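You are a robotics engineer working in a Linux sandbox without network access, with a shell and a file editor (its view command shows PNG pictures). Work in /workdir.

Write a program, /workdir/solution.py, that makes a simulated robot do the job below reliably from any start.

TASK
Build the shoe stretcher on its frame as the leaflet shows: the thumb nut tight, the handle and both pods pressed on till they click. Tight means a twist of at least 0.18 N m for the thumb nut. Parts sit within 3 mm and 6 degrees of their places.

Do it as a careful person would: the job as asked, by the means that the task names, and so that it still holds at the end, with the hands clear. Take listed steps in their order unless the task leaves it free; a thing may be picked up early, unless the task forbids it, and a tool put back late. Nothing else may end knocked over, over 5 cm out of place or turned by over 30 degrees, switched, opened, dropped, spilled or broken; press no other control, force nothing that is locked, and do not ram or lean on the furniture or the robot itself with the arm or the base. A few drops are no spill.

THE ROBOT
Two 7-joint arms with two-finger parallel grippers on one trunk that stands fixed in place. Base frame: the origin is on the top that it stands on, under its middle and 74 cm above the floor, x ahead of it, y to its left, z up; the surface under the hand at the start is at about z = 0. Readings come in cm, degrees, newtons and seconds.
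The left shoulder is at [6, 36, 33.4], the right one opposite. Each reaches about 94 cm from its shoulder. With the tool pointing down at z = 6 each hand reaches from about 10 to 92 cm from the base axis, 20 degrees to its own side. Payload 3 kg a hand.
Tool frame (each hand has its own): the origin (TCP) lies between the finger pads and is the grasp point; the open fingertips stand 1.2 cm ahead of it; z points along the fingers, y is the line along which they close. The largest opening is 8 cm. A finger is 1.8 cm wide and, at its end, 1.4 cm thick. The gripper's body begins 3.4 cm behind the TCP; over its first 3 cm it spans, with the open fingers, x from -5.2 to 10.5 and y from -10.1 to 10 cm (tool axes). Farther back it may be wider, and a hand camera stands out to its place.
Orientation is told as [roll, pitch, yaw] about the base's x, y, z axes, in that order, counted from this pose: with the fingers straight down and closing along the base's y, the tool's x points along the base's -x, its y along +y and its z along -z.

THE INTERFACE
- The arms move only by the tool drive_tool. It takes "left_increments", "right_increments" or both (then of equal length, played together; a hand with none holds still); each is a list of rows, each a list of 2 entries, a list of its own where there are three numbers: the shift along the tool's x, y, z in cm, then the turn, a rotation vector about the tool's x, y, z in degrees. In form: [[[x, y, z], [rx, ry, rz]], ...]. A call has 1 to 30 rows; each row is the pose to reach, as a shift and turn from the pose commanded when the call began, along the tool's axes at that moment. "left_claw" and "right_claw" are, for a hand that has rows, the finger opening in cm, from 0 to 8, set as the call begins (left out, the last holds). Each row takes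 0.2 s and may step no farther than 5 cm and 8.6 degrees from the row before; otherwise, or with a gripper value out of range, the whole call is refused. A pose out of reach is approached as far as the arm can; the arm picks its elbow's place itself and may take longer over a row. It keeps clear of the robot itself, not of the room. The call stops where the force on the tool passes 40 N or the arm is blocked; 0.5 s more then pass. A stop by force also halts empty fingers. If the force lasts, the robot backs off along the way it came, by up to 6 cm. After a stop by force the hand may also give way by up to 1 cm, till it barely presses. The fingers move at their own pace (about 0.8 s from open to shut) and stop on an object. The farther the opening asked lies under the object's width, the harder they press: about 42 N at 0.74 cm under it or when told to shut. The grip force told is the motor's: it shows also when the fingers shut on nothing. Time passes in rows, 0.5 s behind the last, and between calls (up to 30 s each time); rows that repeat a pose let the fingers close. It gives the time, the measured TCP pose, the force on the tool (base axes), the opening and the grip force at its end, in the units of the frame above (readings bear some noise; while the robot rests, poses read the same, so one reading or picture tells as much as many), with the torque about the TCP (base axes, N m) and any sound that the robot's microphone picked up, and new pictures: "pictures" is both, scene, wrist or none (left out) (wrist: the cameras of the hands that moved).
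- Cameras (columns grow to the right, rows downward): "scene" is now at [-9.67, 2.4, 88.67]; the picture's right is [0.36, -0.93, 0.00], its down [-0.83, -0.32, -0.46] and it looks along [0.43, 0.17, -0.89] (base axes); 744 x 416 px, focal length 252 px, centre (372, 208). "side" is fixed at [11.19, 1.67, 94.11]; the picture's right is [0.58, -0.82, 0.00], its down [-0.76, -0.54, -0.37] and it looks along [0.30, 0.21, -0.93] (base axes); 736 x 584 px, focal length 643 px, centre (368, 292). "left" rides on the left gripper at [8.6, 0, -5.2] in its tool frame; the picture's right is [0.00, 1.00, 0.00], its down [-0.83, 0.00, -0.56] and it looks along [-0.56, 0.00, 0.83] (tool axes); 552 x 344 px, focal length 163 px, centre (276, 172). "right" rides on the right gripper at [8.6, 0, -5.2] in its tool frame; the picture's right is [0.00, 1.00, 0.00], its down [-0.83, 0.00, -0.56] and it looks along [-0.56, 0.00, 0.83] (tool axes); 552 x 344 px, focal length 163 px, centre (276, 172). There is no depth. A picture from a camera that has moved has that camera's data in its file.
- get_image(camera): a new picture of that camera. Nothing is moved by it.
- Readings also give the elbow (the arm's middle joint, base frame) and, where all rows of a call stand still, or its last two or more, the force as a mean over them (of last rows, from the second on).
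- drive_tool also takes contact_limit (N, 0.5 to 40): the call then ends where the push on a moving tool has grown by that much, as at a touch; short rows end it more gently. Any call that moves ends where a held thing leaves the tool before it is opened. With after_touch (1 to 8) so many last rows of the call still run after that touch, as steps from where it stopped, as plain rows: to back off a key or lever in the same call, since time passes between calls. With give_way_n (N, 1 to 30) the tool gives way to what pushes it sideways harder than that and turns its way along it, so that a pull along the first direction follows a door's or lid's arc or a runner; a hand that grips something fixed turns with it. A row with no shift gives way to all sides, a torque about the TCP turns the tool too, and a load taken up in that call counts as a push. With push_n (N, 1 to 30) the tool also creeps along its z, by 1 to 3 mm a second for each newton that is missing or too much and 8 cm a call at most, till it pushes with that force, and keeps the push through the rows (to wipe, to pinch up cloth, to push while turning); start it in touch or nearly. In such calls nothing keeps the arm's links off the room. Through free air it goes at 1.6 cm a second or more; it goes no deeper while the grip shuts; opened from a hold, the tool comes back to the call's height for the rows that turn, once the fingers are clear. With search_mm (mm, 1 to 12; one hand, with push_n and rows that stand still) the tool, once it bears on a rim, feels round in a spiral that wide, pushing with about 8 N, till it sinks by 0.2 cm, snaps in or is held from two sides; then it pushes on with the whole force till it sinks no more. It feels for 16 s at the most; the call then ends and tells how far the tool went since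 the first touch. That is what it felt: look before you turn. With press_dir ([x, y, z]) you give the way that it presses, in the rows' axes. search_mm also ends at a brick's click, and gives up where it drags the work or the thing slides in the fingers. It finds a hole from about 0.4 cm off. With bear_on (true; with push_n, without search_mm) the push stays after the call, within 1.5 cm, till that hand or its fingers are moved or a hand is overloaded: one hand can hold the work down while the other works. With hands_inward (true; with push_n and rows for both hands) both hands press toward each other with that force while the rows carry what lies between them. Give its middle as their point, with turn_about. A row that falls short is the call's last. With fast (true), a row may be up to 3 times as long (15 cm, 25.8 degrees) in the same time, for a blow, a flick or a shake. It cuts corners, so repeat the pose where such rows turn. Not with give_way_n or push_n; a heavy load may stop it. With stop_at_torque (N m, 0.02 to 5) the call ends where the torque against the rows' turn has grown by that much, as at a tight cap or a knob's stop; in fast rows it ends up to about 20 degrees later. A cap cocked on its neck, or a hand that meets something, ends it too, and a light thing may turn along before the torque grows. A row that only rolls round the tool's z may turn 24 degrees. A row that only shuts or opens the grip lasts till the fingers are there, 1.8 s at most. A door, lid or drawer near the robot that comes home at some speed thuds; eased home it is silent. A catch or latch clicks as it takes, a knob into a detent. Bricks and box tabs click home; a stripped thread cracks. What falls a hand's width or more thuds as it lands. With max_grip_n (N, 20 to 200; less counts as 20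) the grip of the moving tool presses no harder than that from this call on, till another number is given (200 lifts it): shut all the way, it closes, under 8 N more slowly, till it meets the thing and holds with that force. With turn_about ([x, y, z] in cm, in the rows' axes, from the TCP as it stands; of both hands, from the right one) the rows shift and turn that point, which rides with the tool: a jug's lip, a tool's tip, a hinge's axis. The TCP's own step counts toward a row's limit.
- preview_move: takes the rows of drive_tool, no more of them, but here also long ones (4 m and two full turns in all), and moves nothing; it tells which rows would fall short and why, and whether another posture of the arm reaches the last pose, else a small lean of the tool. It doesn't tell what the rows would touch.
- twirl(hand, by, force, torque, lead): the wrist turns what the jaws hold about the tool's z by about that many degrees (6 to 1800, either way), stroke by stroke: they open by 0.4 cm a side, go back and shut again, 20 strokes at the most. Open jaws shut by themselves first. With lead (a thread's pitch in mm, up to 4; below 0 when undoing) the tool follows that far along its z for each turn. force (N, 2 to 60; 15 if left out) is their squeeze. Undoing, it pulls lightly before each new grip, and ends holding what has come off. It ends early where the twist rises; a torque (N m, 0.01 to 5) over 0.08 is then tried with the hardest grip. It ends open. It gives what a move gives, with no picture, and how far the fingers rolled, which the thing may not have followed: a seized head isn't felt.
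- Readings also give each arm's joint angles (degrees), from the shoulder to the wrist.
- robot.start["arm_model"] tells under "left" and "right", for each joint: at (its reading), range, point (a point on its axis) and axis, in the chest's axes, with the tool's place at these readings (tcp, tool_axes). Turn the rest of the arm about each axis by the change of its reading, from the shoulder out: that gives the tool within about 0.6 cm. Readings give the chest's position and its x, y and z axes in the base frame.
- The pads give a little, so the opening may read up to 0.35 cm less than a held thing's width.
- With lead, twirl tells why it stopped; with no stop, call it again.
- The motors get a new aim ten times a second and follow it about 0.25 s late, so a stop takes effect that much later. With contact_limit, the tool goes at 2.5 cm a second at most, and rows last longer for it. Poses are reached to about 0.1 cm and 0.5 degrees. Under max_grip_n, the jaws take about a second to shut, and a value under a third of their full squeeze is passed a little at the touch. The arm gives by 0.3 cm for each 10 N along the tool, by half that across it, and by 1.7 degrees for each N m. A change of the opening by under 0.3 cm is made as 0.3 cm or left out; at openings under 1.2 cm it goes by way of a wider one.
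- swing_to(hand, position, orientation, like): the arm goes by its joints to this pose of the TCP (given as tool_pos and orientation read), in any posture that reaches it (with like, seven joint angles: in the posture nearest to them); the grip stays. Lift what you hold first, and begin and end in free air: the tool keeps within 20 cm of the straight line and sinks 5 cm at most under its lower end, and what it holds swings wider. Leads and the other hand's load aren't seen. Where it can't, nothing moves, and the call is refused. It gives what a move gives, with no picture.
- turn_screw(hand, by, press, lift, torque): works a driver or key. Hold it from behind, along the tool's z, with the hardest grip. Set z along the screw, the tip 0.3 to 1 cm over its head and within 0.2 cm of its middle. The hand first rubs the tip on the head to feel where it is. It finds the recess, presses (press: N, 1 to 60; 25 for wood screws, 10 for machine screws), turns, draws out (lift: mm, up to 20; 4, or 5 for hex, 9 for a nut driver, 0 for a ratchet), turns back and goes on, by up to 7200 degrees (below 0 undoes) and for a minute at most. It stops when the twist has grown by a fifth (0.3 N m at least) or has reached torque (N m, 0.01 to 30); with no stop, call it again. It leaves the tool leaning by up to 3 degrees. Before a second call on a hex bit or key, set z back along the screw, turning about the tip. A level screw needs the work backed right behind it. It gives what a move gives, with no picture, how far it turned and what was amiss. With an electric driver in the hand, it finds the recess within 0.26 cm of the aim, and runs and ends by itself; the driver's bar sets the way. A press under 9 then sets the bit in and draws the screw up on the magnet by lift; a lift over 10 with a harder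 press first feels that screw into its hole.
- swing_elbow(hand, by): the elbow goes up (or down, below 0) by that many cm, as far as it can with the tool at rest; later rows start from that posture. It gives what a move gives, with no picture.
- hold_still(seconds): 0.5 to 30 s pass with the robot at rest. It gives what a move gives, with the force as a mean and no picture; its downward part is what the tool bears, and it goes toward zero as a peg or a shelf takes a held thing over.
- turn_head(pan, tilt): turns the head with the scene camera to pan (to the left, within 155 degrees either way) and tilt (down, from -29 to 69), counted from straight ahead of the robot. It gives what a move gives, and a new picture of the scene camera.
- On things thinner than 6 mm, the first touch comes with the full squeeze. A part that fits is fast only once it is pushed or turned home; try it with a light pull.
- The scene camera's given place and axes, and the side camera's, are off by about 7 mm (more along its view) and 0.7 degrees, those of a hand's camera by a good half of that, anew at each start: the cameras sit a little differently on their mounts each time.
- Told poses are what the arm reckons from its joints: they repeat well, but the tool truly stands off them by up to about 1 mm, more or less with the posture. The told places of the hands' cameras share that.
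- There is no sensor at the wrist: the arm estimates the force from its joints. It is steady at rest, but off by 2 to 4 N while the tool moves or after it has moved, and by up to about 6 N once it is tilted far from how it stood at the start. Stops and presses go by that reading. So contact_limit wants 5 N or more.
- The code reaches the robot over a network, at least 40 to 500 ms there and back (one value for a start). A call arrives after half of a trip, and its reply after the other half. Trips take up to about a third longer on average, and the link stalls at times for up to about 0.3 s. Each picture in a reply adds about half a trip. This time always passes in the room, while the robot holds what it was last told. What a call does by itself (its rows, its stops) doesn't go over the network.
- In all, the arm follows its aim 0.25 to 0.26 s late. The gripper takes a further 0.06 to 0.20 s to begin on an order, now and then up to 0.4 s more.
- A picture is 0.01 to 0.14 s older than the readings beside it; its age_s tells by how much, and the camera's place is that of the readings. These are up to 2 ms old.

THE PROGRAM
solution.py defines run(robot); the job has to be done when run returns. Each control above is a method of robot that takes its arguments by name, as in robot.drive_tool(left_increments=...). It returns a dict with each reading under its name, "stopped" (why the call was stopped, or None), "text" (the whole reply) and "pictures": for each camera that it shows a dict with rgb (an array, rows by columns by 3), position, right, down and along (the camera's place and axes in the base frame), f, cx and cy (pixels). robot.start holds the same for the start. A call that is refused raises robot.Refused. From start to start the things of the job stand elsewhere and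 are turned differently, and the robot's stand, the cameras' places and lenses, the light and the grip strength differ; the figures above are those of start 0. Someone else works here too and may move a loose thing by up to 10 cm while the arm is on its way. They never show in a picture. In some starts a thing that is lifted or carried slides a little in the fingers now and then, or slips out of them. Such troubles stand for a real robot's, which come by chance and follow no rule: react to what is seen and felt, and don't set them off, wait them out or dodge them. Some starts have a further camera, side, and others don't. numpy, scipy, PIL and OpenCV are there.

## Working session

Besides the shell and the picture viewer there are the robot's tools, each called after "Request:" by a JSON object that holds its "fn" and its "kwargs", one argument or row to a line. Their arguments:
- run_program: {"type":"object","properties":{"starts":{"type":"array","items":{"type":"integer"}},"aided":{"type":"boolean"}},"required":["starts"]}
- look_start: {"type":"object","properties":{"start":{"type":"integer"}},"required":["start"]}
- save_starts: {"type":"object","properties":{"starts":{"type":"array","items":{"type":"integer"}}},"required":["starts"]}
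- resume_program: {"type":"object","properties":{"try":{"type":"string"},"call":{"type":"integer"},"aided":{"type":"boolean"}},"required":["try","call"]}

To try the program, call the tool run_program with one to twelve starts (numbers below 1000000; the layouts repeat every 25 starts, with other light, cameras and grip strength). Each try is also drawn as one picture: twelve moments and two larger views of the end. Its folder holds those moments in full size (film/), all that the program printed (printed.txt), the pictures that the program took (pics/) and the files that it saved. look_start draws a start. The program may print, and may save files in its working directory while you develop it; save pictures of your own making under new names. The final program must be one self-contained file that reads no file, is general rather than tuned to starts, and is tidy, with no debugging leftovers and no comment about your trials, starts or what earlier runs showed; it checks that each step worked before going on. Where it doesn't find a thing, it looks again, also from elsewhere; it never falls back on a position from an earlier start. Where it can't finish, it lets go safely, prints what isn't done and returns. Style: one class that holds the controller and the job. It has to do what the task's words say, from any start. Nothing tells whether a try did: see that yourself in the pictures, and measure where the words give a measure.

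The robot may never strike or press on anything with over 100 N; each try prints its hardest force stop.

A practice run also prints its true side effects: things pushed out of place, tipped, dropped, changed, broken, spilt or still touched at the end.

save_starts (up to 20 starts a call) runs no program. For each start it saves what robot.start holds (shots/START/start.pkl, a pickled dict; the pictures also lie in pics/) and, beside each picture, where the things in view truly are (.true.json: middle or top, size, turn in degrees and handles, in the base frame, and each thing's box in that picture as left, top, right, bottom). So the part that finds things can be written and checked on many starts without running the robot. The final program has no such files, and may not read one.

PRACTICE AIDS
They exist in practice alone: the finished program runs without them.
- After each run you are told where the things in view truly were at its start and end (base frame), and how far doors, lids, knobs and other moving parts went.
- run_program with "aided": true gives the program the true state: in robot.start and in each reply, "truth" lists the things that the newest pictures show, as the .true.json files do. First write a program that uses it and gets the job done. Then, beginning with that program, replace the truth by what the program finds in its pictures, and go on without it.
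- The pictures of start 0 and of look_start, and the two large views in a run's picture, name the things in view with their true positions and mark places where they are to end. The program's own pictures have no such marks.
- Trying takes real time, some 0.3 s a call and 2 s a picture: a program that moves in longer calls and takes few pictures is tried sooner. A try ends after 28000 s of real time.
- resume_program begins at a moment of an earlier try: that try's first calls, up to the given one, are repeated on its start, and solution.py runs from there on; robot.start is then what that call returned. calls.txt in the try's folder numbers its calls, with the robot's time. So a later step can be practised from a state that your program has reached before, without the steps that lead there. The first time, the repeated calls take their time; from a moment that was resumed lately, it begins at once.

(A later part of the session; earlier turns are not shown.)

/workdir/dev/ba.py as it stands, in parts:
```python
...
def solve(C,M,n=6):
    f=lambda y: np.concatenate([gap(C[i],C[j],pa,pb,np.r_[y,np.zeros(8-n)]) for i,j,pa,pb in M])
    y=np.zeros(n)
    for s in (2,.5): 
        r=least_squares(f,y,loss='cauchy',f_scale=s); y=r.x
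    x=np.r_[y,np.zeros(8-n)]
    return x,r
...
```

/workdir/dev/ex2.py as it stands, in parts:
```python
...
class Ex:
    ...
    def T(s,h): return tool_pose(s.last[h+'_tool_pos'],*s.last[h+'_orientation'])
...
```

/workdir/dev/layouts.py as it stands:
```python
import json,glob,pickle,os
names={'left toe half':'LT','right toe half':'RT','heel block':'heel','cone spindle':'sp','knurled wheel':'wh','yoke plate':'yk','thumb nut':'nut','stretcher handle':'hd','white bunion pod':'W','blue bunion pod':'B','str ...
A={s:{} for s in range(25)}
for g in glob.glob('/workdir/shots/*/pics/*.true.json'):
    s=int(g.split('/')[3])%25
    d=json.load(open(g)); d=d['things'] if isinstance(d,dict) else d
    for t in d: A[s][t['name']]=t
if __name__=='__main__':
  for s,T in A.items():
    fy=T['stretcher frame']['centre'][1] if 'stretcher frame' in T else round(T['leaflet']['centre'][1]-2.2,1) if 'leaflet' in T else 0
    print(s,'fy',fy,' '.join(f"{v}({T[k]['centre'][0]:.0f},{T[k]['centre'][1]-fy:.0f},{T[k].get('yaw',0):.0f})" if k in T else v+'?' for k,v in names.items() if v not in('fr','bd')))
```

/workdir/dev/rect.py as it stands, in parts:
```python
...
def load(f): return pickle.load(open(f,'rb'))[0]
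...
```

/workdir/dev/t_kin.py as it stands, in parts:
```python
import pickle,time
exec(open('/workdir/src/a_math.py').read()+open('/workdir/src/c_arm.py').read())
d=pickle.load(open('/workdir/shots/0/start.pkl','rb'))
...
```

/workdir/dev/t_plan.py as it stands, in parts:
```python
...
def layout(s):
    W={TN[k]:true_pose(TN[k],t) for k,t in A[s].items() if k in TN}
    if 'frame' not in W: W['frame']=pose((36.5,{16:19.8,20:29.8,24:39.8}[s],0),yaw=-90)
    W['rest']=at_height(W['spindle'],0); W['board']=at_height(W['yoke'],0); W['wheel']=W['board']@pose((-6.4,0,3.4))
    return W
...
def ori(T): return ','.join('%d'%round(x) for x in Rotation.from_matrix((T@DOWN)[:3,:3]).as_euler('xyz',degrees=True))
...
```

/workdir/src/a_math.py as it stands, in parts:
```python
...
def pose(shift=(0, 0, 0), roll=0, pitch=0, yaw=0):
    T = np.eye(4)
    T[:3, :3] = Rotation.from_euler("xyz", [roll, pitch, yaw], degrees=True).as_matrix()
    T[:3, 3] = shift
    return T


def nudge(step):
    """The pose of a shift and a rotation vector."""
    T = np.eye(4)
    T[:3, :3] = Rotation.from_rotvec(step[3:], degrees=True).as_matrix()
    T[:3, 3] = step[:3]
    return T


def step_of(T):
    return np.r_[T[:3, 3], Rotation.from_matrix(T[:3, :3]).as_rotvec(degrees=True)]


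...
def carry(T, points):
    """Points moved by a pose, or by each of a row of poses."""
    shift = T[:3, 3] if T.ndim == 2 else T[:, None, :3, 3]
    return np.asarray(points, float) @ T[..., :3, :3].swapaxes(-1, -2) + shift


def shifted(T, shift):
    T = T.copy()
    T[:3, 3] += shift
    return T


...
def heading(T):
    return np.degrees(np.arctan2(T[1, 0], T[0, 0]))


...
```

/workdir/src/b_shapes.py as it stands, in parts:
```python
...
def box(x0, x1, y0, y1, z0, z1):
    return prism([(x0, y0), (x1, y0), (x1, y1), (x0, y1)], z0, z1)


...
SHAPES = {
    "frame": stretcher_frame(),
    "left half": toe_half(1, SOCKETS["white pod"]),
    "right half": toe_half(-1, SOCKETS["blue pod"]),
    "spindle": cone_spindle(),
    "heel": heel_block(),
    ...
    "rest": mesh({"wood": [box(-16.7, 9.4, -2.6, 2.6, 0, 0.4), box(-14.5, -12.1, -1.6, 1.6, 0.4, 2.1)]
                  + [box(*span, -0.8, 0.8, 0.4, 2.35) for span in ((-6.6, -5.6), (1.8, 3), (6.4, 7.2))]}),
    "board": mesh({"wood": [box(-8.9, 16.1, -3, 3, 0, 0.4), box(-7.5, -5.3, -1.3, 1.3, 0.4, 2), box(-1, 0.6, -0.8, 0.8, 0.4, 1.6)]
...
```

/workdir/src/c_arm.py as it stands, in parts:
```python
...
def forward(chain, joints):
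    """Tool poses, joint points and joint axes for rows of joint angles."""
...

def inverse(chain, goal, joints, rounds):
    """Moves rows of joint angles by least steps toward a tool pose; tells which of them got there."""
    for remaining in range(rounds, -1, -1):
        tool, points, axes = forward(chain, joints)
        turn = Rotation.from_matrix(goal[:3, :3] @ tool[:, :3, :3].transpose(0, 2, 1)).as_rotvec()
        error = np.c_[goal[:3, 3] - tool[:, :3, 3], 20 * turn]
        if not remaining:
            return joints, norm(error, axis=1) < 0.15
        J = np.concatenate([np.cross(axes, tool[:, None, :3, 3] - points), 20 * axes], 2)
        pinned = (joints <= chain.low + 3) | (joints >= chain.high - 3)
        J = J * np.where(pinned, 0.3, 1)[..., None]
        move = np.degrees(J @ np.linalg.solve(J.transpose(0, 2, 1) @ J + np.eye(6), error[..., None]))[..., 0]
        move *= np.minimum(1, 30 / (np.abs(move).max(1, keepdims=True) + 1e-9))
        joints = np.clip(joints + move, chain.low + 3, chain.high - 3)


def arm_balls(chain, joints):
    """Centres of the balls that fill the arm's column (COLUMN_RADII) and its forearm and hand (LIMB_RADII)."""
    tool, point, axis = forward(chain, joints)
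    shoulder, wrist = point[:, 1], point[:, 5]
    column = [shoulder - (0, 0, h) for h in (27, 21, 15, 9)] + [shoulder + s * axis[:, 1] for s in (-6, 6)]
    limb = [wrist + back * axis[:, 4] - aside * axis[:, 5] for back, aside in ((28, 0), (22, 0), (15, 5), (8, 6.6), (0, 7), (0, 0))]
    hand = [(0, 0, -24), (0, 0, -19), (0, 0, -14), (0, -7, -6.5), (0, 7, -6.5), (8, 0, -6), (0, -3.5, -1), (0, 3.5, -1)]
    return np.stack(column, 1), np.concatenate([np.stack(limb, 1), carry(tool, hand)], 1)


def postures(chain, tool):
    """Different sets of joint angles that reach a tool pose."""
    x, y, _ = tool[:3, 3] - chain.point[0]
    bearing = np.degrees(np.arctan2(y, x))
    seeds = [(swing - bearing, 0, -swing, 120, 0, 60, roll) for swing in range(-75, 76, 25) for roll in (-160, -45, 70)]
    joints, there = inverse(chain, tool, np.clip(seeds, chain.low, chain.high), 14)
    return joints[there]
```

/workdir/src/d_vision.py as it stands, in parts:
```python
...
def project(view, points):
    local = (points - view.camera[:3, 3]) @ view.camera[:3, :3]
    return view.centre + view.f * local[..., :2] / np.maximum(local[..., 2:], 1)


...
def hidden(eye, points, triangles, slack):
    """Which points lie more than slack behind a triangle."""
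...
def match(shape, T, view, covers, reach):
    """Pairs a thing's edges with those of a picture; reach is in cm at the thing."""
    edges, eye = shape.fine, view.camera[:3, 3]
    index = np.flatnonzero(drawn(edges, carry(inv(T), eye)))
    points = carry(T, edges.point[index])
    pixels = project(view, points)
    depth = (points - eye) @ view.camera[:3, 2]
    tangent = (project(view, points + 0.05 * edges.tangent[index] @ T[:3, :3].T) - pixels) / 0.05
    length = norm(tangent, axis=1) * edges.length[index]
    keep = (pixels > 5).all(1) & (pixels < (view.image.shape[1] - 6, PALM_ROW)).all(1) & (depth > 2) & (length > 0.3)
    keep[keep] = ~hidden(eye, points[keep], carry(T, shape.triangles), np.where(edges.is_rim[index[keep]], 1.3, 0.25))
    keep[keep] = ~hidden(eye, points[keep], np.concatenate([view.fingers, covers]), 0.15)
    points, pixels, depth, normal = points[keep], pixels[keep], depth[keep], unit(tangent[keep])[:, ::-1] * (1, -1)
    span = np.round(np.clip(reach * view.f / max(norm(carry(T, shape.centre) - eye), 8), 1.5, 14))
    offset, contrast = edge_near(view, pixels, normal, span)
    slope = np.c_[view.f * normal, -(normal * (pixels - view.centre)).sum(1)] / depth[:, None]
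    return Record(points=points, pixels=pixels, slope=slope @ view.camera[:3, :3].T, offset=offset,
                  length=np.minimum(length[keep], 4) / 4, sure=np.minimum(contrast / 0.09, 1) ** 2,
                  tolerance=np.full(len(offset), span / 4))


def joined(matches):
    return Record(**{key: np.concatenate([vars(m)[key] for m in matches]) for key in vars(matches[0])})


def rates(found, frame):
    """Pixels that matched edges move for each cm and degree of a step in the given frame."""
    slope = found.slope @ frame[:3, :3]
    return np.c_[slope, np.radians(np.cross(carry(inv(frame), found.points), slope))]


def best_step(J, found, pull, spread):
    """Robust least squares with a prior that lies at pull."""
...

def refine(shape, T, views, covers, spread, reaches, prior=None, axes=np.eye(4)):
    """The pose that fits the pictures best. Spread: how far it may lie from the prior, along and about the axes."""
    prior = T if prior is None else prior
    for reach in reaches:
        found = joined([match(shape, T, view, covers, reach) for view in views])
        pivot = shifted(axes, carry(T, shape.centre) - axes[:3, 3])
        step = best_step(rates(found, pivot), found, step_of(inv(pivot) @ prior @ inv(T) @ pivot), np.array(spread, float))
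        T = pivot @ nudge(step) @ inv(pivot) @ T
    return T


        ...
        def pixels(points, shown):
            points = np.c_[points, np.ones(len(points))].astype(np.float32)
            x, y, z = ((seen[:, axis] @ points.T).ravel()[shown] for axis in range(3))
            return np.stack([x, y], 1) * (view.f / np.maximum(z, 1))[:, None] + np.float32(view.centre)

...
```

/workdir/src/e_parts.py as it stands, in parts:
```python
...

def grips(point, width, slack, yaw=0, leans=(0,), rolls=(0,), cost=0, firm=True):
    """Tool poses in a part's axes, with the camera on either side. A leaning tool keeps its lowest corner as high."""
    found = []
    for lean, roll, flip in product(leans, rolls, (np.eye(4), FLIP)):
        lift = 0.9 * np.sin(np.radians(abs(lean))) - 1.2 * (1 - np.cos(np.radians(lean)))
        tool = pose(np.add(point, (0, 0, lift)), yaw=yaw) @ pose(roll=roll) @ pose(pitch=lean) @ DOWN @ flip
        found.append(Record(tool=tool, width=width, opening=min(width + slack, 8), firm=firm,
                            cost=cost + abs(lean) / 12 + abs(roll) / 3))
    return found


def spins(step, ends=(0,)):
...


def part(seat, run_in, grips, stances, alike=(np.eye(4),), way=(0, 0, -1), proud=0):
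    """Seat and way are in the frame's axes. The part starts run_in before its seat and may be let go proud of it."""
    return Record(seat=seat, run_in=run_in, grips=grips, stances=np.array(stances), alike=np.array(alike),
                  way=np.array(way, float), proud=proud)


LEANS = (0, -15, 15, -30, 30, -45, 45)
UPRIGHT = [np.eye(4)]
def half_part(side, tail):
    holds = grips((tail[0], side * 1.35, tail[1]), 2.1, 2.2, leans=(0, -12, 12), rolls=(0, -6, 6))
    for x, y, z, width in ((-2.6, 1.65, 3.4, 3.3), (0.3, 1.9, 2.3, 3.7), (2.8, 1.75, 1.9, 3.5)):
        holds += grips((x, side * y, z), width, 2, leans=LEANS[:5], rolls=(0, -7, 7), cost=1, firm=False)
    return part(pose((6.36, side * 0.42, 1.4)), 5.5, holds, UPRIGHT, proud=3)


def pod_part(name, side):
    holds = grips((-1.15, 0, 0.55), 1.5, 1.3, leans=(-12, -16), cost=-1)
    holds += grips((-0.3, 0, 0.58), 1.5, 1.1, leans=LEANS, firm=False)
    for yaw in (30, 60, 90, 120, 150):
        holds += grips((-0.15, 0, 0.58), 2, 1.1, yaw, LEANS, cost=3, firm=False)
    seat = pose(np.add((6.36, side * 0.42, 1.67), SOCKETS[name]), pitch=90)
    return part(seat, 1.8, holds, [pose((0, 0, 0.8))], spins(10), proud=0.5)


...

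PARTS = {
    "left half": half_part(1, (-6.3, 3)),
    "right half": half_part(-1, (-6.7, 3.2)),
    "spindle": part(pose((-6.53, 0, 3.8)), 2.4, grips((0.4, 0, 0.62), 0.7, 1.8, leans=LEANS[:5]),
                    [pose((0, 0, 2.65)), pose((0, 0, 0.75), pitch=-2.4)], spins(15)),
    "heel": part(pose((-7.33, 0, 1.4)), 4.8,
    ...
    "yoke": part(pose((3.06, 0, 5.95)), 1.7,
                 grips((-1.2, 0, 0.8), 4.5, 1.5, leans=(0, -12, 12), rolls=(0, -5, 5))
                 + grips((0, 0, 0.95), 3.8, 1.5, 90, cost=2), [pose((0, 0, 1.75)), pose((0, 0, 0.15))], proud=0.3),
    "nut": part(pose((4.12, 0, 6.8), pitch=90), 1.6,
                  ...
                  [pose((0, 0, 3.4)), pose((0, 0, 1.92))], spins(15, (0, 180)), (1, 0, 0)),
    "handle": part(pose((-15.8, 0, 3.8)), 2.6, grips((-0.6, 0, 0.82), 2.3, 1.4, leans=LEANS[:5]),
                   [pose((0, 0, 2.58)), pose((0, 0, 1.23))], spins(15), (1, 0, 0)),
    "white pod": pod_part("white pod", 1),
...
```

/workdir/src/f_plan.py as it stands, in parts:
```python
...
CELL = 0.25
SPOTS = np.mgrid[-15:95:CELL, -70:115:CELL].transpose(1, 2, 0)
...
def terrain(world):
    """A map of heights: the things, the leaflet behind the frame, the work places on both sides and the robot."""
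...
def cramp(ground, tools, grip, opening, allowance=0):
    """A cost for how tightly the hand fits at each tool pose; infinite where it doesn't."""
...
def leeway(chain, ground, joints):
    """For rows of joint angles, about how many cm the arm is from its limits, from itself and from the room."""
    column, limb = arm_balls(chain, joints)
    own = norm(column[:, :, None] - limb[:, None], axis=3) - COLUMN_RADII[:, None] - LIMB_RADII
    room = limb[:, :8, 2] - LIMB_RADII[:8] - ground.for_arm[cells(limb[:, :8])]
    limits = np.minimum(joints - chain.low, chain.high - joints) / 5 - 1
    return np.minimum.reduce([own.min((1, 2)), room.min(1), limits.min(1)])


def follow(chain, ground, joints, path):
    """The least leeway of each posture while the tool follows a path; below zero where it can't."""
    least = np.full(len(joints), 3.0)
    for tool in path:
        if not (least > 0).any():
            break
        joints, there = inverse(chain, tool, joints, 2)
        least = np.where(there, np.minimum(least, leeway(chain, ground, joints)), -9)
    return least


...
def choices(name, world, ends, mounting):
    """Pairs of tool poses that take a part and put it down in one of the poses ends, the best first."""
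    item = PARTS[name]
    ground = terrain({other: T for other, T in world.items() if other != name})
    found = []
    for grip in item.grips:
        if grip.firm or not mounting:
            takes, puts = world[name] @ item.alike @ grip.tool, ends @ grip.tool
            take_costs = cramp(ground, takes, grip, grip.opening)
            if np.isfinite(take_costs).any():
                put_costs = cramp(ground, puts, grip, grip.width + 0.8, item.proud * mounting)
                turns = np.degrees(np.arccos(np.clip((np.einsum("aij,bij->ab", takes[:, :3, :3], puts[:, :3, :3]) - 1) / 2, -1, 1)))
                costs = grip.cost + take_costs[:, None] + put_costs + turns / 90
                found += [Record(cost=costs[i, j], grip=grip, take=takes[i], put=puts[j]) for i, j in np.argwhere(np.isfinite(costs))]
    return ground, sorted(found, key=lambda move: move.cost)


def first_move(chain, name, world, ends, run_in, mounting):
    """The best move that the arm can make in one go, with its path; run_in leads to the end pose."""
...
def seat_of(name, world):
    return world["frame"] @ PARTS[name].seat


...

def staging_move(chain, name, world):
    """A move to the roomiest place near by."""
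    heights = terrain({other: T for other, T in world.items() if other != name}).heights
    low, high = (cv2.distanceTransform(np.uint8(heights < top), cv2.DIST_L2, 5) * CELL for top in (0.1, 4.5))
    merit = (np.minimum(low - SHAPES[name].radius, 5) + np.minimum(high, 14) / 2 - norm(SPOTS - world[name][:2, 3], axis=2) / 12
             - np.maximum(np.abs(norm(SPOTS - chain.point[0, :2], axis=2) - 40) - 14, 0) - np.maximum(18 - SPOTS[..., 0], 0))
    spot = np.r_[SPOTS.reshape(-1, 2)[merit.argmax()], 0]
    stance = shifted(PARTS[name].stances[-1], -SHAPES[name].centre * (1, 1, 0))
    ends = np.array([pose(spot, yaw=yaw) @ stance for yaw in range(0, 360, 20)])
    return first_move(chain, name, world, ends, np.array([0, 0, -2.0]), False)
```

```bash
cd /workdir; export OMP_NUM_THREADS=1; python - <<'E'
exec(open('/workdir/dev/t_plan.py').read().split("if __name__")[0])
log=pickle.load(open('runs/017_start2/limits.pkl','rb'))
print(log[0].keys())
for l in log:
    q=np.array([l['q']]); T,p,a=forward(chain,q); r=norm(T[0,:2,3]-(6,36))
    if q[0,3]>160 or r<16: print(T[0,:3,3].round(0),ori(T[0]),'r%.0f'%r,q[0].round(),'d%.1f'%norm(p[0,5]-p[0,1]),(l['why'][0][:50] if l['why'] else ''))
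E
grep -n "handle\|lifted" runs/018_start0/printed.txt | cut -c1-200 | head; python - <<'E'
import pickle
p,d,t=pickle.load(open('/workdir/runs/018_start0/handle_held.pkl','rb')); print(d['left_tool_pos'],d['left_orientation'],d['left_joint angles'])
E
```

```text
dict_keys(['qa', 'A', 'B', 'q', 'T', 'why', 'pv', 'stopped'])
[18. 39.  9.] 25,45,16 r12 [ 13.  -2. -13. 172. -16.  59.  20.] d22.1 row 12 (row 12: the arm would meet the robot's bod
[22. 59. 11.] 0,0,-80 r28 [  -8.  -21.  -64.  174.  -52.   24. -101.] d21.4 row 4 (row 4: the arm would meet the robot's body;
[24. 54. 10.] 0,0,-46 r26 [-102.  -51.   86.  174.   81.   52. -139.] d21.4 row 5 (row 5: joint 4 at its end (1 is at the shou
[18. 30. 14.] -46,-50,-126 r14 [-92.  72.  77. 160. -39.  99. -88.] d29.5 row 11 (row 11: the arm would meet the robot's bod
[21. 29. 10.] -27,-21,180 r16 [ -86.   30.  108.  173.  -46.   64. -115.] d21.6 row 10 (row 10: the arm would meet the robot's bod
[17. 35. 20.] 35,30,50 r11 [ 18. -38. -16. 174.  -6.  88.  52.] d21.4 row 13 (row 13: the arm would meet the robot's bod
[31. 43. 10.] 0,0,-28 r26 [-73. -51.  86. 174.  81.  51. -94.] d21.4 row 5 (row 5: joint 4 at its end (1 is at the shou
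[22. 49. 20.] 28,6,180 r21 [  64.   75. -116.  168.   59.  109.   72.] d24.7 row 8 (row 8: the arm would meet the robot's body;
[17. 28. 10.] -74,-3,-118 r13 [-15.  24.  39. 154.  -9.  83. -79.] d32.3 row 8 (row 8: the arm would meet the robot's body;
[23. 28. 20.] 28,6,116 r18 [-43. -70.  56. 174.  54. 102.  77.] d21.5 row 9 (row 9: the arm would meet the robot's body;
[17. 41. 20.] -35,30,-31 r12 [ -8. -38. -18. 174.  -7.  88. -36.] d21.4 row 13 (row 13: joint 4 at its end (1 is at the sh
[15. 39. 22.] 0,-45,-164 r10 [-140.   85.  108.  171.  -36.  117. -124.] d23.0 row 14 (row 14: the arm would meet the robot's bod
[18. 32.  9.] 25,30,-16 r13 [-11. -98. 112. 174.  76. 110. -37.] d21.3 row 12 (row 12: joint 2, 4 at its end (1 is at the
[13. 42. 24.] 60,0,131 r9 [-50. -32.  11. 169.   2. 103.  85.] d24.3 row 14 (row 14: the arm would meet the robot's bod
[25. 32. 20.] 0,15,-13 r19 [-40. -88.  68. 174.  56. 101. -48.] d21.4 row 9 (row 9: the arm would meet the robot's body;
[13. 44. 14.] 59,27,94 r10 [ 12.  -6. -44. 169. -14.  79.  60.] d24.3 row 13 (row 13: the arm would meet the robot's bod
[19. 35. 12.] -51,-38,-122 r13 [-100.   81.   77.  158.  -50.  113.  -77.] d30.1 row 12 (row 12: the arm would meet the robot's bod
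[23. 48. 10.] -25,-15,-145 r21 [  29.  -23.  -61.  174.  -55.   55. -128.] d21.4 row 8 (row 8: the arm would meet the robot's body;
[15. 34. 22.] -24,-45,-125 r9 [ -49.  -54.   47.  174.   28.  106. -176.] d21.5 row 14 (row 14: the arm would meet the robot's bod
[12. 45. 10.] 0,60,57 r11 [ 31.  26. -75. 167.  25.  74. -23.] d25.5 row 13 (row 13: the arm would meet the robot's bod
[15. 47. 13.] -45,0,-39 r14 [-35. -15. -17. 172.  -4.  67. -86.] d22.2 row 11 (row 11: the arm would meet the robot's bod
[22. 28. 19.] 16,24,69 r18 [-43. -76.  61. 174.  58. 108.  28.] d21.4 row 9 (row 9: the arm would meet the robot's body;
[19. 49. 10.] 25,15,44 r19 [104.  98. -71. 174.  80.  97. -33.] d21.4 row 9 (row 9: joint 2, 4 at its end (1 is at the s
[20. 33. 10.] -48,-24,-105 r15 [-98.  58.  78. 162. -44.  86. -72.] d27.9 row 8 (row 8: the arm would meet the robot's body;
[21. 35. 14.] -36,-8,-140 r15 [ 71. -51. -70. 174. -52.  87. -84.] d21.4 row 8 (row 8: joint 4 at its end (1 is at the shou
[31. 29. 10.] 0,0,120 r26 [-42. -73.  92. 174.  90.  73.  85.] d21.5 row 5 (row 5: joint 4 at its end (1 is at the shou
[18. 43. 13.] -45,0,-58 r14 [-50. -15.  20. 172.   5.  67. -94.] d22.5 row 11 (row 11: the arm would meet the robot's bod
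[21. 28. 10.] 30,0,61 r17 [ 85. -34. -73. 174. -40.  60. 119.] d21.3 row 10 (row 10: joint 4, 7 at its end (1 is at the
[25. 29. 10.] 28,6,119 r20 [-58. -60.  84. 173.  76.  90.  69.] d22.0 row 8 (row 8: the arm would meet the robot's body;
[17. 43.  9.] -25,30,35 r13 [-116.  -74.   96.  174.   75.  106.  -67.] d21.4 row 12 (row 12: the arm would meet the robot's bod
[21. 52. 20.] -25,0,48 r22 [-129.  -98.   67.  174.   75.  125.  -72.] d21.3 row 7 (row 7: joint 2, 4 at its end (1 is at the s
[19. 36. 12.] -51,-38,-116 r13 [-103.   71.   78.  159.  -46.  106.  -82.] d29.6 row 12 (row 12: the arm would meet the robot's bod
[12. 34. 24.] 0,-60,157 r6 [  -4.  -44.   34.  174.   10.  106. -198.] d21.5 
[17. 43.  8.] 0,45,33 r13 [  0.  -6. -35. 174.  -4.  56.   3.] d21.4 row 12 (row 12: joint 4 at its end (1 is at the sh
[25. 39.  9.] -16,-24,-75 r19 [  94.   71.  -90.  174.   82.   99. -158.] d21.4 row 9 (row 9: joint 4 at its end (1 is at the shou
[17. 37.  8.] -24,-41,-154 r11 [ 106.   34.  -82.  174.   39.   64. -190.] d21.5 row 15 (row 15: the arm would meet the robot's bod
[23. 36.  7.] -35,-11,-55 r17 [  89.   43.  -85.  171.   68.   76. -127.] d23.1 row 4 (row 4: the arm would meet the robot's body;
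[22. 35.  7.] -34,-6,-49 r16 [  94.   36.  -88.  174.   68.   69. -116.] d21.5 row 4 (row 4: the arm would meet the robot's body;
[21. 36.  8.] -50,-36,-90 r15 [  62.   26.  -64.  161.   34.   77. -152.] d28.9 row 8 (row 8: the arm would meet the robot's body;
[11. 44. 20.] -25,60,58 r10 [-43. -25. -38. 170.  -1.  92.   3.] d23.5 row 14 (row 14: the arm would meet the robot's bod
[16. 44. 20.] -35,30,-16 r12 [-14. -39. -28. 172. -11.  89. -32.] d22.2 row 12 (row 12: the arm would meet the robot's bod
[23. 47. 10.] -15,0,-58 r21 [ -89.  -74.   92.  174.   78.   83. -138.] d21.4 row 8 (row 8: joint 4 at its end (1 is at the shou
[20. 40.  9.] 22,21,63 r15 [108.  75. -84. 174.  71.  94.  -4.] d21.4 row 11 (row 11: the arm would meet the robot's bod
[29. 43. 10.] 25,0,-164 r24 [ 87.  63. -95. 174.  90.  87. 107.] d21.3 row 6 (row 6: joint 4 at its end (1 is at the shou
[15. 43. 12.] 0,-45,-141 r11 [  21.  -47.  -83.  174.  -43.   82. -144.] d21.5 row 13 (row 13: the arm would meet the robot's bod
[17. 53. 10.] 11,-10,-169 r20 [ 67.  87. -84. 174.  84.  96.  85.] d21.4 row 8 (row 8: joint 4 at its end (1 is at the shou
[14. 44. 12.] 0,-45,-134 r11 [  15.  -49.  -84.  173.  -44.   83. -143.] d21.9 row 13 (row 13: the arm would meet the robot's bod
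[17. 33. 14.] 0,-60,167 r11 [ -96.   80.   81.  162.  -47.  114. -121.] d28.3 row 13 (row 13: the arm would meet the robot's bod
[15. 45. 19.] 0,-30,-134 r13 [   8.  -93.  -73.  174.  -49.  113. -126.] d21.4 row 12 (row 12: the arm would meet the robot's bod
[19. 42. 13.] -48,-17,-45 r14 [ -45.  -10.    3.  170.   15.   70. -107.] d23.3 row 11 (row 11: the arm would meet the robot's bod
[32. 35. 20.] 0,0,133 r26 [-44. -69.  60. 174.  58.  72.  95.] d21.4 row 5 (row 5: the arm would meet the robot's body;
[17. 36. 15.] -62,-12,-66 r11 [ -81.  -15.   67.  168.   20.   84. -111.] d24.9 row 13 (row 13: the arm would meet the robot's bod
[19. 37.  9.] 0,45,4 r13 [ -4.  -5.  -0. 174.  -0.  56.  -0.] d21.3 row 12 (row 12: joint 4 at its end (1 is at the sh
[21. 40. 11.] -38,-5,-125 r15 [ 58. -38. -71. 174. -51.  77. -85.] d21.4 row 11 (row 11: the arm would meet the robot's bod
[16. 44. 12.] 51,-38,154 r13 [ 67.  80. -77. 158.  49. 112.  78.] d30.1 row 12 (row 12: the arm would meet the robot's bod
[20. 54. 10.] -11,-11,-83 r23 [   3.  -32.  -73.  174.  -49.   46. -102.] d21.5 row 7 (row 7: the arm would meet the robot's body;
[15. 52. 20.] 11,11,106 r18 [-116.  -99.   71.  174.   60.  110.   -8.] d21.4 row 9 (row 9: joint 2, 4 at its end (1 is at the s
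[30. 47. 10.] -19,-17,162 r26 [-72. -72. 102. 171.  76.  57. 108.] d23.0 row 5 (row 5: the arm would meet the robot's body;
[17. 36. 14.] -59,27,-44 r11 [-37.  -4.  18. 168.  11.  79. -57.] d24.7 row 13 (row 13: the arm would meet the robot's bod
[19. 38.  8.] -33,-26,-131 r14 [-116.   22.  100.  174.  -36.   60. -114.] d21.4 row 8 (row 8: the arm would meet the robot's body;
[25. 29. 10.] 0,15,-19 r21 [-39. -71.  91. 174.  77.  81. -48.] d21.4 row 8 (row 8: joint 4 at its end (1 is at the shou
[20. 37. 13.] -48,-17,-67 r14 [ -80.  -22.   66.  169.   31.   77. -122.] d24.2 row 11 (row 11: the arm would meet the robot's bod
[22. 54. 10.] -25,0,47 r24 [-121.  -41.   76.  174.   81.   66.  -71.] d21.4 row 6 (row 6: joint 4 at its end (1 is at the shou
[25. 35. 10.] 7,-28,-138 r19 [ -74.  -69.   88.  174.   81.   98. -203.] d21.4 row 9 (row 9: joint 4 at its end (1 is at the shou
13:lifted 43.7 left [43.99, 5.13, 10.92] [-0.1, -0.3, 120.4] F [-0.3, 1.2, -1.8] M [-0.05, 0.14, 0.12] open 2.19 42.3  
73:lifted 123.6 left [28.11, 23.06, 12.85] [0.8, -0.1, 74.0] F [-0.5, 0.3, 0.9] M [-0.26, 0.02, 0.11] open 0.0 32.8  {'left hand out of reach, approached as far as the arm can': 'row 1 (row 1: joint 4
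87:lifted 150.1 left [48.68, 31.96, 9.84] [-0.3, -0.1, 92.0] F [-0.5, 1.6, -1.7] M [-0.04, 0.08, 0.13] open 3.67 42.1  
96:   TRUE stretcher handle [28.7, 40.2, 2.6] 77.0 92 [1.2, 3.9]
97:   TRUE stretcher handle [28.7, 40.2, 2.6] 77.0 92 [1.2, 3.9]
100:lifted 173.4 left [32.46, 34.62, 13.99] [0.0, -0.2, 83.0] F [-0.9, 0.4, -0.6] M [-0.03, -0.03, 0.09] open 0.0 32.5  {'left hand out of reach, approached as far as the arm can': "row 1 (row 1: the 
102:   TRUE stretcher handle [28.7, 40.2, 2.6] 77.0 92 [1.2, 3.9]
104:   TRUE stretcher handle [28.7, 40.2, 2.6] 77.0 92 [1.2, 3.9]
106:   TRUE stretcher handle [28.7, 40.2, 2.6] 77.0 92 [1.2, 3.9]
133:   TRUE stretcher handle [28.7, 40.2, 2.6] 77.0 92 [1.2, 3.9]
[32.46, 34.62, 13.99] [0.0, -0.2, 83.0] [-49.8, -60.4, 76.9, 173.8, 73.5, 61.9, 40.1]
```

```bash
cd /workdir; python - <<'E'
s=open('src/c_arm.py').read()
a=s.index('def inverse'); b=s.index('def arm_balls')
s=s[:a]+'''def inverse(chain, goal, joints, rounds):
    """Moves rows of joint angles by least steps toward a tool pose; tells which of them got there."""
    low, high = chain.low + 1.5, chain.high - 1.5
    for remaining in range(rounds, -1, -1):
        tool, points, axes = forward(chain, joints)
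        turn = Rotation.from_matrix(goal[:3, :3] @ tool[:, :3, :3].transpose(0, 2, 1), assume_valid=True).as_rotvec()
        error = np.c_[goal[:3, 3] - tool[:, :3, 3], 20 * turn]
        there = norm(error, axis=1) < 0.15
        if there.all() or not remaining:
            return joints, there
        J = np.concatenate([np.cross(axes, tool[:, None, :3, 3] - points), 20 * axes], 2)
        J = J * np.where((joints <= low) | (joints >= high), 0.2, 1)[..., None]
        move = np.degrees(J @ np.linalg.solve(J.transpose(0, 2, 1) @ J + np.eye(6), error[..., None]))[..., 0]
        move *= np.minimum(1, 30 / (np.abs(move).max(1, keepdims=True) + 1e-9))
        joints = np.clip(joints + move, low, high)


'''+s[b:]
s=s.replace(', assume_valid=True','')
s=s.replace('''    seeds = [(swing - bearing, 0, -swing, 120, 0, 60, roll) for swing in range(-75, 76, 25) for roll in (-160, -45, 70)]
''','''    wrists = ((0, 60), (-80, 20), (80, 20), (-150, -10), (150, -10))
    seeds = [(swing - bearing, 15, -swing, 130, *wrist, roll) for swing, wrist, roll in product(range(-70, 71, 35), wrists, (-160, -45, 70))]
''')
open('src/c_arm.py','w').write(s)
s=open('src/f_plan.py').read()
s=s.replace("chain.high - joints) / 5 - 1","chain.high - joints) / 4 - 0.4").replace("inverse(chain, tool, joints, 2)","inverse(chain, tool, joints, 4)")
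open('src/f_plan.py','w').write(s)
E
cat > dev/t_near.py <<'E'
exec(open('/workdir/dev/t_plan.py').read().split("if __name__")[0])
def best(g,T):
    j=postures(chain,T)
    if not len(j): return -9,None
    l=leeway(chain,g,j); return l.max(),j[l.argmax()]
for s in eval(sys.argv[1]):
    W=layout(s); print('L',s,'spindle',W['spindle'][:2,3],heading(W['spindle']),'handle',W['handle'][:2,3])
    for n,it in PARTS.items():
        if n in('spindle','handle'):
            g=terrain({k:T for k,T in W.items() if k!=n})
            for x,yaw,w in ([(-7.5,0,.7),(-4.5,0,.7),(-2.6,0,.7),(.65,0,.7),(4.3,0,1.5),(6,0,1.9)] if n=='spindle' else [(-.6,0,2.4),(0,90,4.6)]):
                R=[]
                for grip in grips((x,0,.85),w,1.4,yaw,leans=(0,-20,20,-40,40),rolls=(0,)):
                    t=W[n]@np.array([pose(roll=r) for r in (0,-10,10,-18,18,-25,25)])@grip.tool; c=cramp(g,t,grip,grip.opening)
                    for T,cc in zip(t,c):
                        if np.isfinite(cc):
                            l,q=best(g,T); R.append((min(l,1.5)-cc*.1-grip.cost*.05,l,cc,ori(T),q))
                R.sort(key=lambda r:-r[0]); print('  ',n[:2],x,yaw,sum(r[1]>.3 for r in R),'/',len(R),*(['lee %.1f c%.1f'%R[0][1:3],R[0][3],None if R[0][4] is None else R[0][4].round()] if R else []))
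        W[n]=seat_of(n,W)
E
export OMP_NUM_THREADS=1; (python dev/t_near.py "[0,6,7,16]" > /tmp/o1 & python dev/t_near.py "[20,23,24]" > /tmp/o2; wait); cat /tmp/o1 /tmp/o2
```

```text
L 0 spindle [25.7 26.8] -103.00000000000001 handle [28.7 40.2]
   sp -7.5 0 17 / 28 lee 1.6 c0.0 0,20,77 [ -29.   24.    0.  157. -128.  -19. -184.]
   sp -4.5 0 11 / 21 lee 1.7 c2.4 11,20,81 [ -13.   28.   -1.  149. -145.  -25. -149.]
   sp -2.6 0 14 / 28 lee 1.3 c0.0 0,20,-103 [  53.   24.    1.  160.  122.  -18. -171.]
   sp 0.65 0 17 / 30 lee 2.5 c1.0 0,-20,77 [ 64.  26. -10. 152. 146. -19. -14.]
   sp 4.3 0 24 / 31 lee 2.2 c0.0 0,20,-103 [  94.   36.  -48.  147. -154.  -22.  100.]
   sp 6 0 13 / 16 lee 1.9 c2.4 -11,20,73 [-22.  16.  52. 164. 154.  10. -51.]
   ha -0.6 0 10 / 10 lee 3.6 c0.0 0,0,-103 [  -6.   18.  -16.  155. -146.   -9.   22.]
   ha 0 90 47 / 54 lee 3.6 c0.0 0,0,-13 [ -16.   17.   20.  158.  136.   -8. -147.]
L 6 spindle [21.9 36.4] -67.00000000000001 handle [16.6 49. ]
   sp -7.5 0 0 / 2 lee -1.7 c9.4 26,18,122 [-78.  40.  37. 148. 158. -32. -82.]
   sp -4.5 0 0 / 1 lee -1.4 c9.4 -31,36,-87 [-114.  -18.  129.  172.  -11.   38.  -54.]
   sp -2.6 0 0 / 2 lee -1.0 c6.4 -26,18,-76 [  96.   37.  -67.  172.   56.   46. -106.]
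   sp 0.65 0 2 / 8 lee 0.4 c2.4 -13,39,-75 [-55.  22.  61. 169. -60.  57.  -1.]
   sp 4.3 0 11 / 22 lee 1.1 c0.0 0,20,-67 [  82.   41.  -64.  159. -123.  -27.   77.]
   sp 6 0 7 / 10 lee 1.5 c4.4 13,39,-59 [-35.  22.  60. 166. -63.  59.  26.]
   ha -0.6 0 2 / 5 lee 1.1 c0.0 0,40,113 [ 14.  34. -69. 168.  72.  69. -17.]
   ha 0 90 24 / 34 lee 2.5 c0.0 0,-10,-157 [ -16.   22.  -42.  162. -137.  -13.  -76.]
L 20 spindle [22.1 39.3] -84.00000000000003 handle [20.7 53. ]
   sp -7.5 0 12 / 22 lee 1.1 c0.0 0,20,96 [ -65.   25.    4.  154. -151.  -20. -174.]
   sp -4.5 0 4 / 12 lee 1.7 c4.4 26,18,105 [ 70.  62. -72. 165.  77.  82.  15.]
   sp -2.6 0 3 / 13 lee 1.4 c6.4 31,36,116 [-141.  -35.  117.  162.   62.   72.   15.]
   sp 0.65 0 0 / 11 lee -0.1 c6.4 31,36,116 [  89.  -19. -130.  171.   14.   38.   55.]
   sp 4.3 0 0 / 6 lee -0.9 c8.5 19,-19,90 [ 25.  31.  -2. 148. 162. -27. -47.]
   sp 6 0 0 / 2 lee -1.7 c8.5 19,19,102 [ -37.   31.   16.  152. -162.  -22. -120.]
   ha -0.6 0 11 / 11 lee 3.4 c0.0 0,0,-84 [-56.  17.  19. 159. 135.  -8. 104.]
   ha 0 90 57 / 60 lee 3.6 c0.0 0,0,6 [ -46.   17.  -14.  157. -148.   -8.   95.]
L 23 spindle [22.9 20.9] -76.00000000000001 handle [19.5 34.2]
   sp -7.5 0 16 / 23 lee 1.8 c1.4 -13,39,-84 [ 144.  -27. -118.  165.  -54.   60.    4.]
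   sp -4.5 0 31 / 37 lee 1.6 c0.0 0,-20,104 [  82.   32.  -41.  150. -156.  -24.  -57.]
   sp -2.6 0 35 / 39 lee 2.4 c0.0 0,0,-76 [  34.   14.  -13.  163. -135.   -4.   81.]
   sp 0.65 0 34 / 41 lee 1.7 c0.0 0,20,104 [ -1.  11.  40. 166. 153.  11. -11.]
   sp 4.3 0 34 / 38 lee 2.7 c0.0 0,-20,-76 [  22.   12.   25.  161.  151.   11. -181.]
   sp 6 0 20 / 22 lee 3.2 c0.0 0,-20,-76 [ 148.  -30. -128.  160. -149.   11.   86.]
   ha -0.6 0 0 / 0
   ha 0 90 10 / 20 lee 1.5 c0.0 0,58,14 [ 20.  21. -19. 160.  20.  60.  -7.]
L 24 spindle [20.9 44.4] -84.00000000000003 handle [19.4 58. ]
   sp -7.5 0 26 / 30 lee 1.6 c1.4 11,20,100 [ 47.  49. -74. 166.  77.  64.  -7.]
   sp -4.5 0 19 / 29 lee 2.2 c0.0 0,20,96 [-100.   35.   50.  152.  147.  -23. -104.]
   sp -2.6 0 17 / 29 lee 1.6 c1.0 0,40,96 [ 30.  36. -69. 166.  71.  71. -17.]
   sp 0.65 0 5 / 15 lee 1.3 c3.5 23,38,111 [-155.  -23.  123.  166.   55.   59.   12.]
   sp 4.3 0 0 / 3 lee -0.1 c6.4 31,36,116 [-97.  20.  51. 170.   6.  39.  57.]
   sp 6 0 0 / 1 lee -1.7 c8.5 23,38,111 [ 41.  23. -61. 170.  66.  60.  13.]
   ha -0.6 0 11 / 11 lee 4.7 c0.0 0,0,-84 [-74.  21.  26. 152. 135. -13.  91.]
   ha 0 90 60 / 60 lee 4.9 c0.0 0,0,6 [ -47.   20.  -23.  152. -139.  -12.   77.]Traceback (most recent call last):
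  File "/workdir/dev/t_near.py", line 7, in <module>
    W=layout(s); print('L',s,'spindle',W['spindle'][:2,3],heading(W['spindle']),'handle',W['handle'][:2,3])
  File "<string>", line 6, in layout
KeyError: 7
```

```bash
cd /workdir; ls runs/019_start101 runs/019_start101/pics | head -40; cat runs/019_start101/calls.txt | head -8 | cut -c1-220; df -h . | tail -1; nproc; free -g | head -2; export OMP_NUM_THREADS=1; timeout 100 python dev/t_find.py 0 | head -3
```

```text
runs/019_start101:
calls.txt
film
film.png
pics
printed.txt
solution.py
survey.pkl

runs/019_start101/pics:
000_left.json
000_left.png
000_right.json
000_right.png
000_scene.json
000_scene.png
000_side.json
000_side.png
004_left.json
004_left.png
006_left.json
006_left.png
009_left.json
009_left.png
011_left.json
011_left.png
014_left.json
014_left.png
016_left.json
016_left.png
019_left.json
019_left.png
021_left.json
021_left.png
024_left.json
024_left.png
026_left.json
026_left.png
1 4.5 s drive_tool
2 7.2 s drive_tool
3 7.5 s get_image
4 10.1 s drive_tool
5 10.3 s get_image
6 12.7 s drive_tool
7 12.9 s get_image
8 15.4 s drive_tool
/dev/vda        252G  2.1G   80G   3% /
2
               total        used        free      shared  buff/cache   available
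Mem:               3           0           3           0           0           3
101 fr 77/40/87 (61/33/87) le 88/62/85 (-) ri 77/57/83 (-) he 83/52/63 (36/27/60) sp 83/48/63 (-) yo!!! - (63/41/83) nu 60/55/85 (34/16/68) wh 84/61/87 (-) ha 91/71/74 (79/63/75) wh 82/38/89 (-) bl 94/47/85 (79/41/80) 12s
106 fr 84/40/88 (62/32/90) le 84/58/81 (38/32/79) ri 88/63/81 (-) he 82/47/82 (47/36/76) sp 85/48/67 (-) yo 89/68/90 (61/43/89) nu 92/71/88 (-) wh 91/73/89 (55/49/83) ha 89/65/78 (84/59/81) wh 91/35/89 (-) bl 93/46/83 (65/37/77) 9s
109 fr 70/38/88 (51/28/83) le 77/56/77 (39/35/78) ri 83/62/85 (-) he!!! - (27/20/63) sp 78/50/75 (-) yo 77/69/90 (57/46/89) nu 79/76/89 (-) wh 85/71/86 (-) ha 78/67/78 (69/65/78) wh!!! - (33/10/90) bl!!! 76/46/61 (74/46/66) 9sTraceback (most recent call last):
  File "/workdir/dev/t_find.py", line 21, in <module>
    print(s,' '.join(o),'%.0fs'%(time.time()-t),flush=True)
    ~~~~~^^^^^^^^^^^^^^^^^^^^^^^^^^^^^^^^^^^^^^^^^^^^^^^^^^
BrokenPipeError: [Errno 32] Broken pipe
Exception ignored on flushing sys.stdout:
BrokenPipeError: [Errno 32] Broken pipe
```

```bash
cd /workdir; python - <<'E'
s=open('src/d_vision.py').read()
s=s.replace('''def refine(shape, T, views, covers, spread, reaches, prior=None, axes=np.eye(4)):
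    """The pose that fits the pictures best. Spread: how far it may lie from the prior, along and about the axes."""
    prior = T if prior is None else prior
    for reach in reaches:
        found = joined([match(shape, T, view, covers, reach) for view in views])
        pivot = shifted(axes, carry(T, shape.centre) - axes[:3, 3])
        step = best_step(rates(found, pivot), found, step_of(inv(pivot) @ prior @ inv(T) @ pivot), np.array(spread, float))
        T = pivot @ nudge(step) @ inv(pivot) @ T
    return T
''','''def refine(shape, T, views, covers, spread, reaches, pivot=None):
    """The pose near T that fits the pictures best. Spread: how far off T may be, along and about the axes of the pivot."""
    pivot = pose(carry(T, shape.centre)) if pivot is None else pivot
    total = np.eye(4)
    for reach in reaches:
        found = joined([match(shape, pivot @ total @ inv(pivot) @ T, view, covers, reach) for view in views])
        total = nudge(best_step(rates(found, pivot), found, -step_of(total), np.array(spread, float))) @ total
    return pivot @ total @ inv(pivot) @ T
''')
s=s.replace('''    keep[keep] = ~hidden(eye, points[keep], np.concatenate([view.fingers, covers]), 0.15)
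''','''    corners = project(view, covers)
    covers = covers[(corners.max(1) > pixels.min(0, initial=999)).all(1) & (corners.min(1) < pixels.max(0, initial=0)).all(1)]
    keep[keep] = ~hidden(eye, points[keep], np.concatenate([view.fingers, covers]), 0.15)
''')
open('src/d_vision.py','w').write(s)

s=open('src/e_parts.py').read()
s=s.replace("rolls=(0,), cost=0, firm=True):","rolls=(0,), cost=0, firm=True, proud=0):")
s=s.replace('''    """Tool poses in a part's axes, with the camera on either side. A leaning tool keeps its lowest corner as high."""''',
'''    """Tool poses in a part's axes, with the camera on either side; a leaning tool keeps its lowest corner as high.

    Only a firm grip serves for mounting. With the part on its seat, the fingers may reach by proud into the assembly.
    """''')
s=s.replace("firm=firm,\n","firm=firm, proud=proud,\n")
s=s.replace("way=(0, 0, -1), proud=0):","way=(0, 0, -1)):").replace(" and may be let go proud of it","").replace("way=np.array(way, float), proud=proud)","way=np.array(way, float))")
s=s.replace("rolls=(0, -6, 6))\n    for x","rolls=(0, -6, 6), proud=3)\n    for x").replace("holds, UPRIGHT, proud=3)","holds, UPRIGHT)")
s=s.replace("leans=(-12, -16), cost=-1)","leans=(-12, -16), cost=-1, proud=0.5)").replace("spins(10), proud=0.5)","spins(10))")
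s=s.replace('''2.4, grips((0.4, 0, 0.62), 0.7, 1.8, leans=LEANS[:5]),
''','''2.4, SPINDLE_GRIPS,
''')
s=s.replace('''
PARTS = {''','''SPINDLE_GRIPS = (grips((0.6, 0, 0.62), 0.7, 1.8, proud=3) + grips((4.3, 0, 0.95), 1.5, 1.4, leans=LEANS, cost=1)
                 + [grip for x in (0.3, -2.6, -4.3, -7.5) for grip in grips((x, 0, 0.62), 0.7, 1.6, leans=LEANS, cost=1 - x / 2)])

PARTS = {''')
s=s.replace('''grips((-1.2, 0, 0.8), 4.5, 1.5, leans=(0, -12, 12), rolls=(0, -5, 5))
                 + grips((0, 0, 0.95), 3.8, 1.5, 90, cost=2), [pose((0, 0, 1.75)), pose((0, 0, 0.15))], proud=0.3),''',
'''grips((-1.2, 0, 0.8), 4.5, 1.5, leans=LEANS[:3], proud=0.3) + grips((0, 0, 0.85), 3.8, 0.9, 90, cost=1, proud=0.4)
                 + grips((-1.2, 0, 0.45), 4.5, 1.2, leans=LEANS[:3], rolls=(-10, 10), firm=False),
                 [pose((0, 0, 1.75)), pose((0, 0, 0.15))]),''')
s=s.replace('''2.6, grips((-0.6, 0, 0.82), 2.3, 1.4, leans=LEANS[:5]),
''','''2.6,
                   grips((-0.6, 0, 0.82), 2.3, 1.4, leans=LEANS) + grips((0, 0, 0.82), 4.6, 1.2, 90, LEANS, firm=False),
''')
open('src/e_parts.py','w').write(s)
s=open('src/b_shapes.py').read()
s=s.replace("[box(*span, -0.8, 0.8, 0.4, 2.35) for span in ((-6.6, -5.6), (1.8, 3), (6.4, 7.2))]","[box(*span, -0.8, 0.8, 0.4, 2.3) for span in ((-6.6, -5.6), (1.9, 2.9), (6.4, 7.2))]")
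open('src/b_shapes.py','w').write(s)
s=open('src/f_plan.py').read()
s=s.replace("item.proud * mounting","grip.proud * mounting")
a=s.index('def staging_move')
s=s[:a]+'''def staging_move(chain, name, world):
    """A move to one of the roomiest places near by."""
    heights = terrain({other: T for other, T in world.items() if other != name}).heights
    low, high = (cv2.distanceTransform(np.uint8(heights < top), cv2.DIST_L2, 5) * CELL for top in (0.1, 4.5))
    merit = (np.minimum(low - SHAPES[name].radius, 5) + np.minimum(high, 14) / 2 - norm(SPOTS - world[name][:2, 3], axis=2) / 12
             - np.maximum(np.abs(norm(SPOTS - chain.point[0, :2], axis=2) - 42) - 13, 0) / 2 - np.maximum(18 - SPOTS[..., 0], 0))
    stance = shifted(PARTS[name].stances[-1], -SHAPES[name].centre * (1, 1, 0))
    for _ in range(4):
        spot = SPOTS.reshape(-1, 2)[merit.argmax()]
        ends = np.array([pose((*spot, 0), yaw=yaw) @ stance for yaw in range(0, 360, 20)])
        move = first_move(chain, name, world, ends, np.array([0, 0, -2.0]), False)
        if move:
            return move
        merit[norm(SPOTS - spot, axis=2) < 12] = -99
    return None
'''
open('src/f_plan.py','w').write(s)
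E
sed -i 's/{16:19.8,/{7:19.8,16:19.8,/' dev/t_plan.py; export OMP_NUM_THREADS=1; (python dev/t_plan.py "range(0,25,2)" > /tmp/o1 2>&1 & python dev/t_plan.py "range(1,25,2)" > /tmp/o2 2>&1; wait); sort -n /tmp/o1 /tmp/o2
```

```text
                                               ~~~~~~~~~~~~~~~~~~~~~~~~~~~~~~~~^^^
                                               ~~~~~~~~~~~~~~~~~~~~~~~~~~~~~~~~^^^
    W=layout(s); o=[]; t=time.time()
    W=layout(s); o=[]; t=time.time()
    if 'frame' not in W: W['frame']=pose((36.5,{7:19.8,16:19.8,20:29.8,24:39.8}[s],0),yaw=-90)
    if 'frame' not in W: W['frame']=pose((36.5,{7:19.8,16:19.8,20:29.8,24:39.8}[s],0),yaw=-90)
  File "/workdir/dev/t_plan.py", line 14, in <module>
  File "/workdir/dev/t_plan.py", line 14, in <module>
  File "/workdir/dev/t_plan.py", line 6, in layout
  File "/workdir/dev/t_plan.py", line 6, in layout
0 le 0.3 | ri 0.3 | sp 1.1 | he 0.3 | yo 7.0 | nu XXX | wh 3.0 | ha 0.1 | wh STAGE 3.6 3.5 | bl XXX 9s
KeyError: 10
KeyError: 15
Traceback (most recent call last):
Traceback (most recent call last):
1 le 6.7 | ri 4.1 | sp 2.3 | he 0.7 | yo 2.0 | nu 1.0 | wh 2.2 | ha 0.0 | wh STAGE 2.3 5.6 | bl 1.3 6s
2 le 0.1 | ri 0.1 | sp 2.3 | he 1.1 | yo 0.1 | nu 3.0 | wh 0.1 | ha STAGE 0.1 0.1 | wh STAGE 4.0 2.9 | bl STAGE 0.0 XXX2 9s
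3 le XXX | ri 0.1 | sp 1.0 | he 1.1 | yo 2.0 | nu STAGE 0.0 0.0 | wh 0.0 | ha 0.0 | wh 2.9 | bl 1.8 15s
4 le STAGE 1.1 0.1 | ri 0.0 | sp 2.4 | he 0.1 | yo 2.0 | nu 0.0 | wh 0.0 | ha STAGE 0.0 0.1 | wh 3.7 | bl STAGE 5.6 XXX2 10s
5 le 3.0 | ri 0.3 | sp 2.3 | he 0.9 | yo 1.0 | nu 1.0 | wh 0.0 | ha 0.0 | wh STAGE 5.1 2.2 | bl STAGE 3.1 1.0 6s
6 le 0.0 | ri 0.2 | sp STAGE 2.6 0.1 | he 1.8 | yo 1.0 | nu 0.0 | wh 0.0 | ha 4.0 | wh 5.9 | bl 2.2 7s
7 le STAGE 1.1 0.1 | ri 0.3 | sp 3.4 | he 0.2 | yo 2.0 | nu 0.0 | wh 0.0 | ha STAGE 0.5 0.3 | wh STAGE 3.0 2.6 | bl STAGE 1.3 1.4 12s
8 le 10.7 | ri 0.3 | sp 1.2 | he 0.5 | yo 2.0 | nu 1.0 | wh 3.0 | ha STAGE 0.1 0.1 | wh 2.3 | bl 1.5 5s
9 le 0.2 | ri 0.2 | sp 2.4 | he STAGE 2.3 0.6 | yo 2.1 | nu 0.0 | wh 0.1 | ha 0.1 | wh STAGE 3.1 2.5 | bl 2.0 9s
11 le 7.8 | ri STAGE 1.1 2.3 | sp 2.4 | he 0.8 | yo 7.1 | nu 0.0 | wh 2.2 | ha STAGE 0.0 0.1 | wh 2.2 | bl STAGE 4.6 1.6 12s
13 le 2.0 | ri 0.1 | sp 2.6 | he STAGE 2.3 0.6 | yo 0.1 | nu 0.0 | wh 0.1 | ha STAGE 0.1 0.3 | wh STAGE 4.4 2.6 | bl XXX 35s
```

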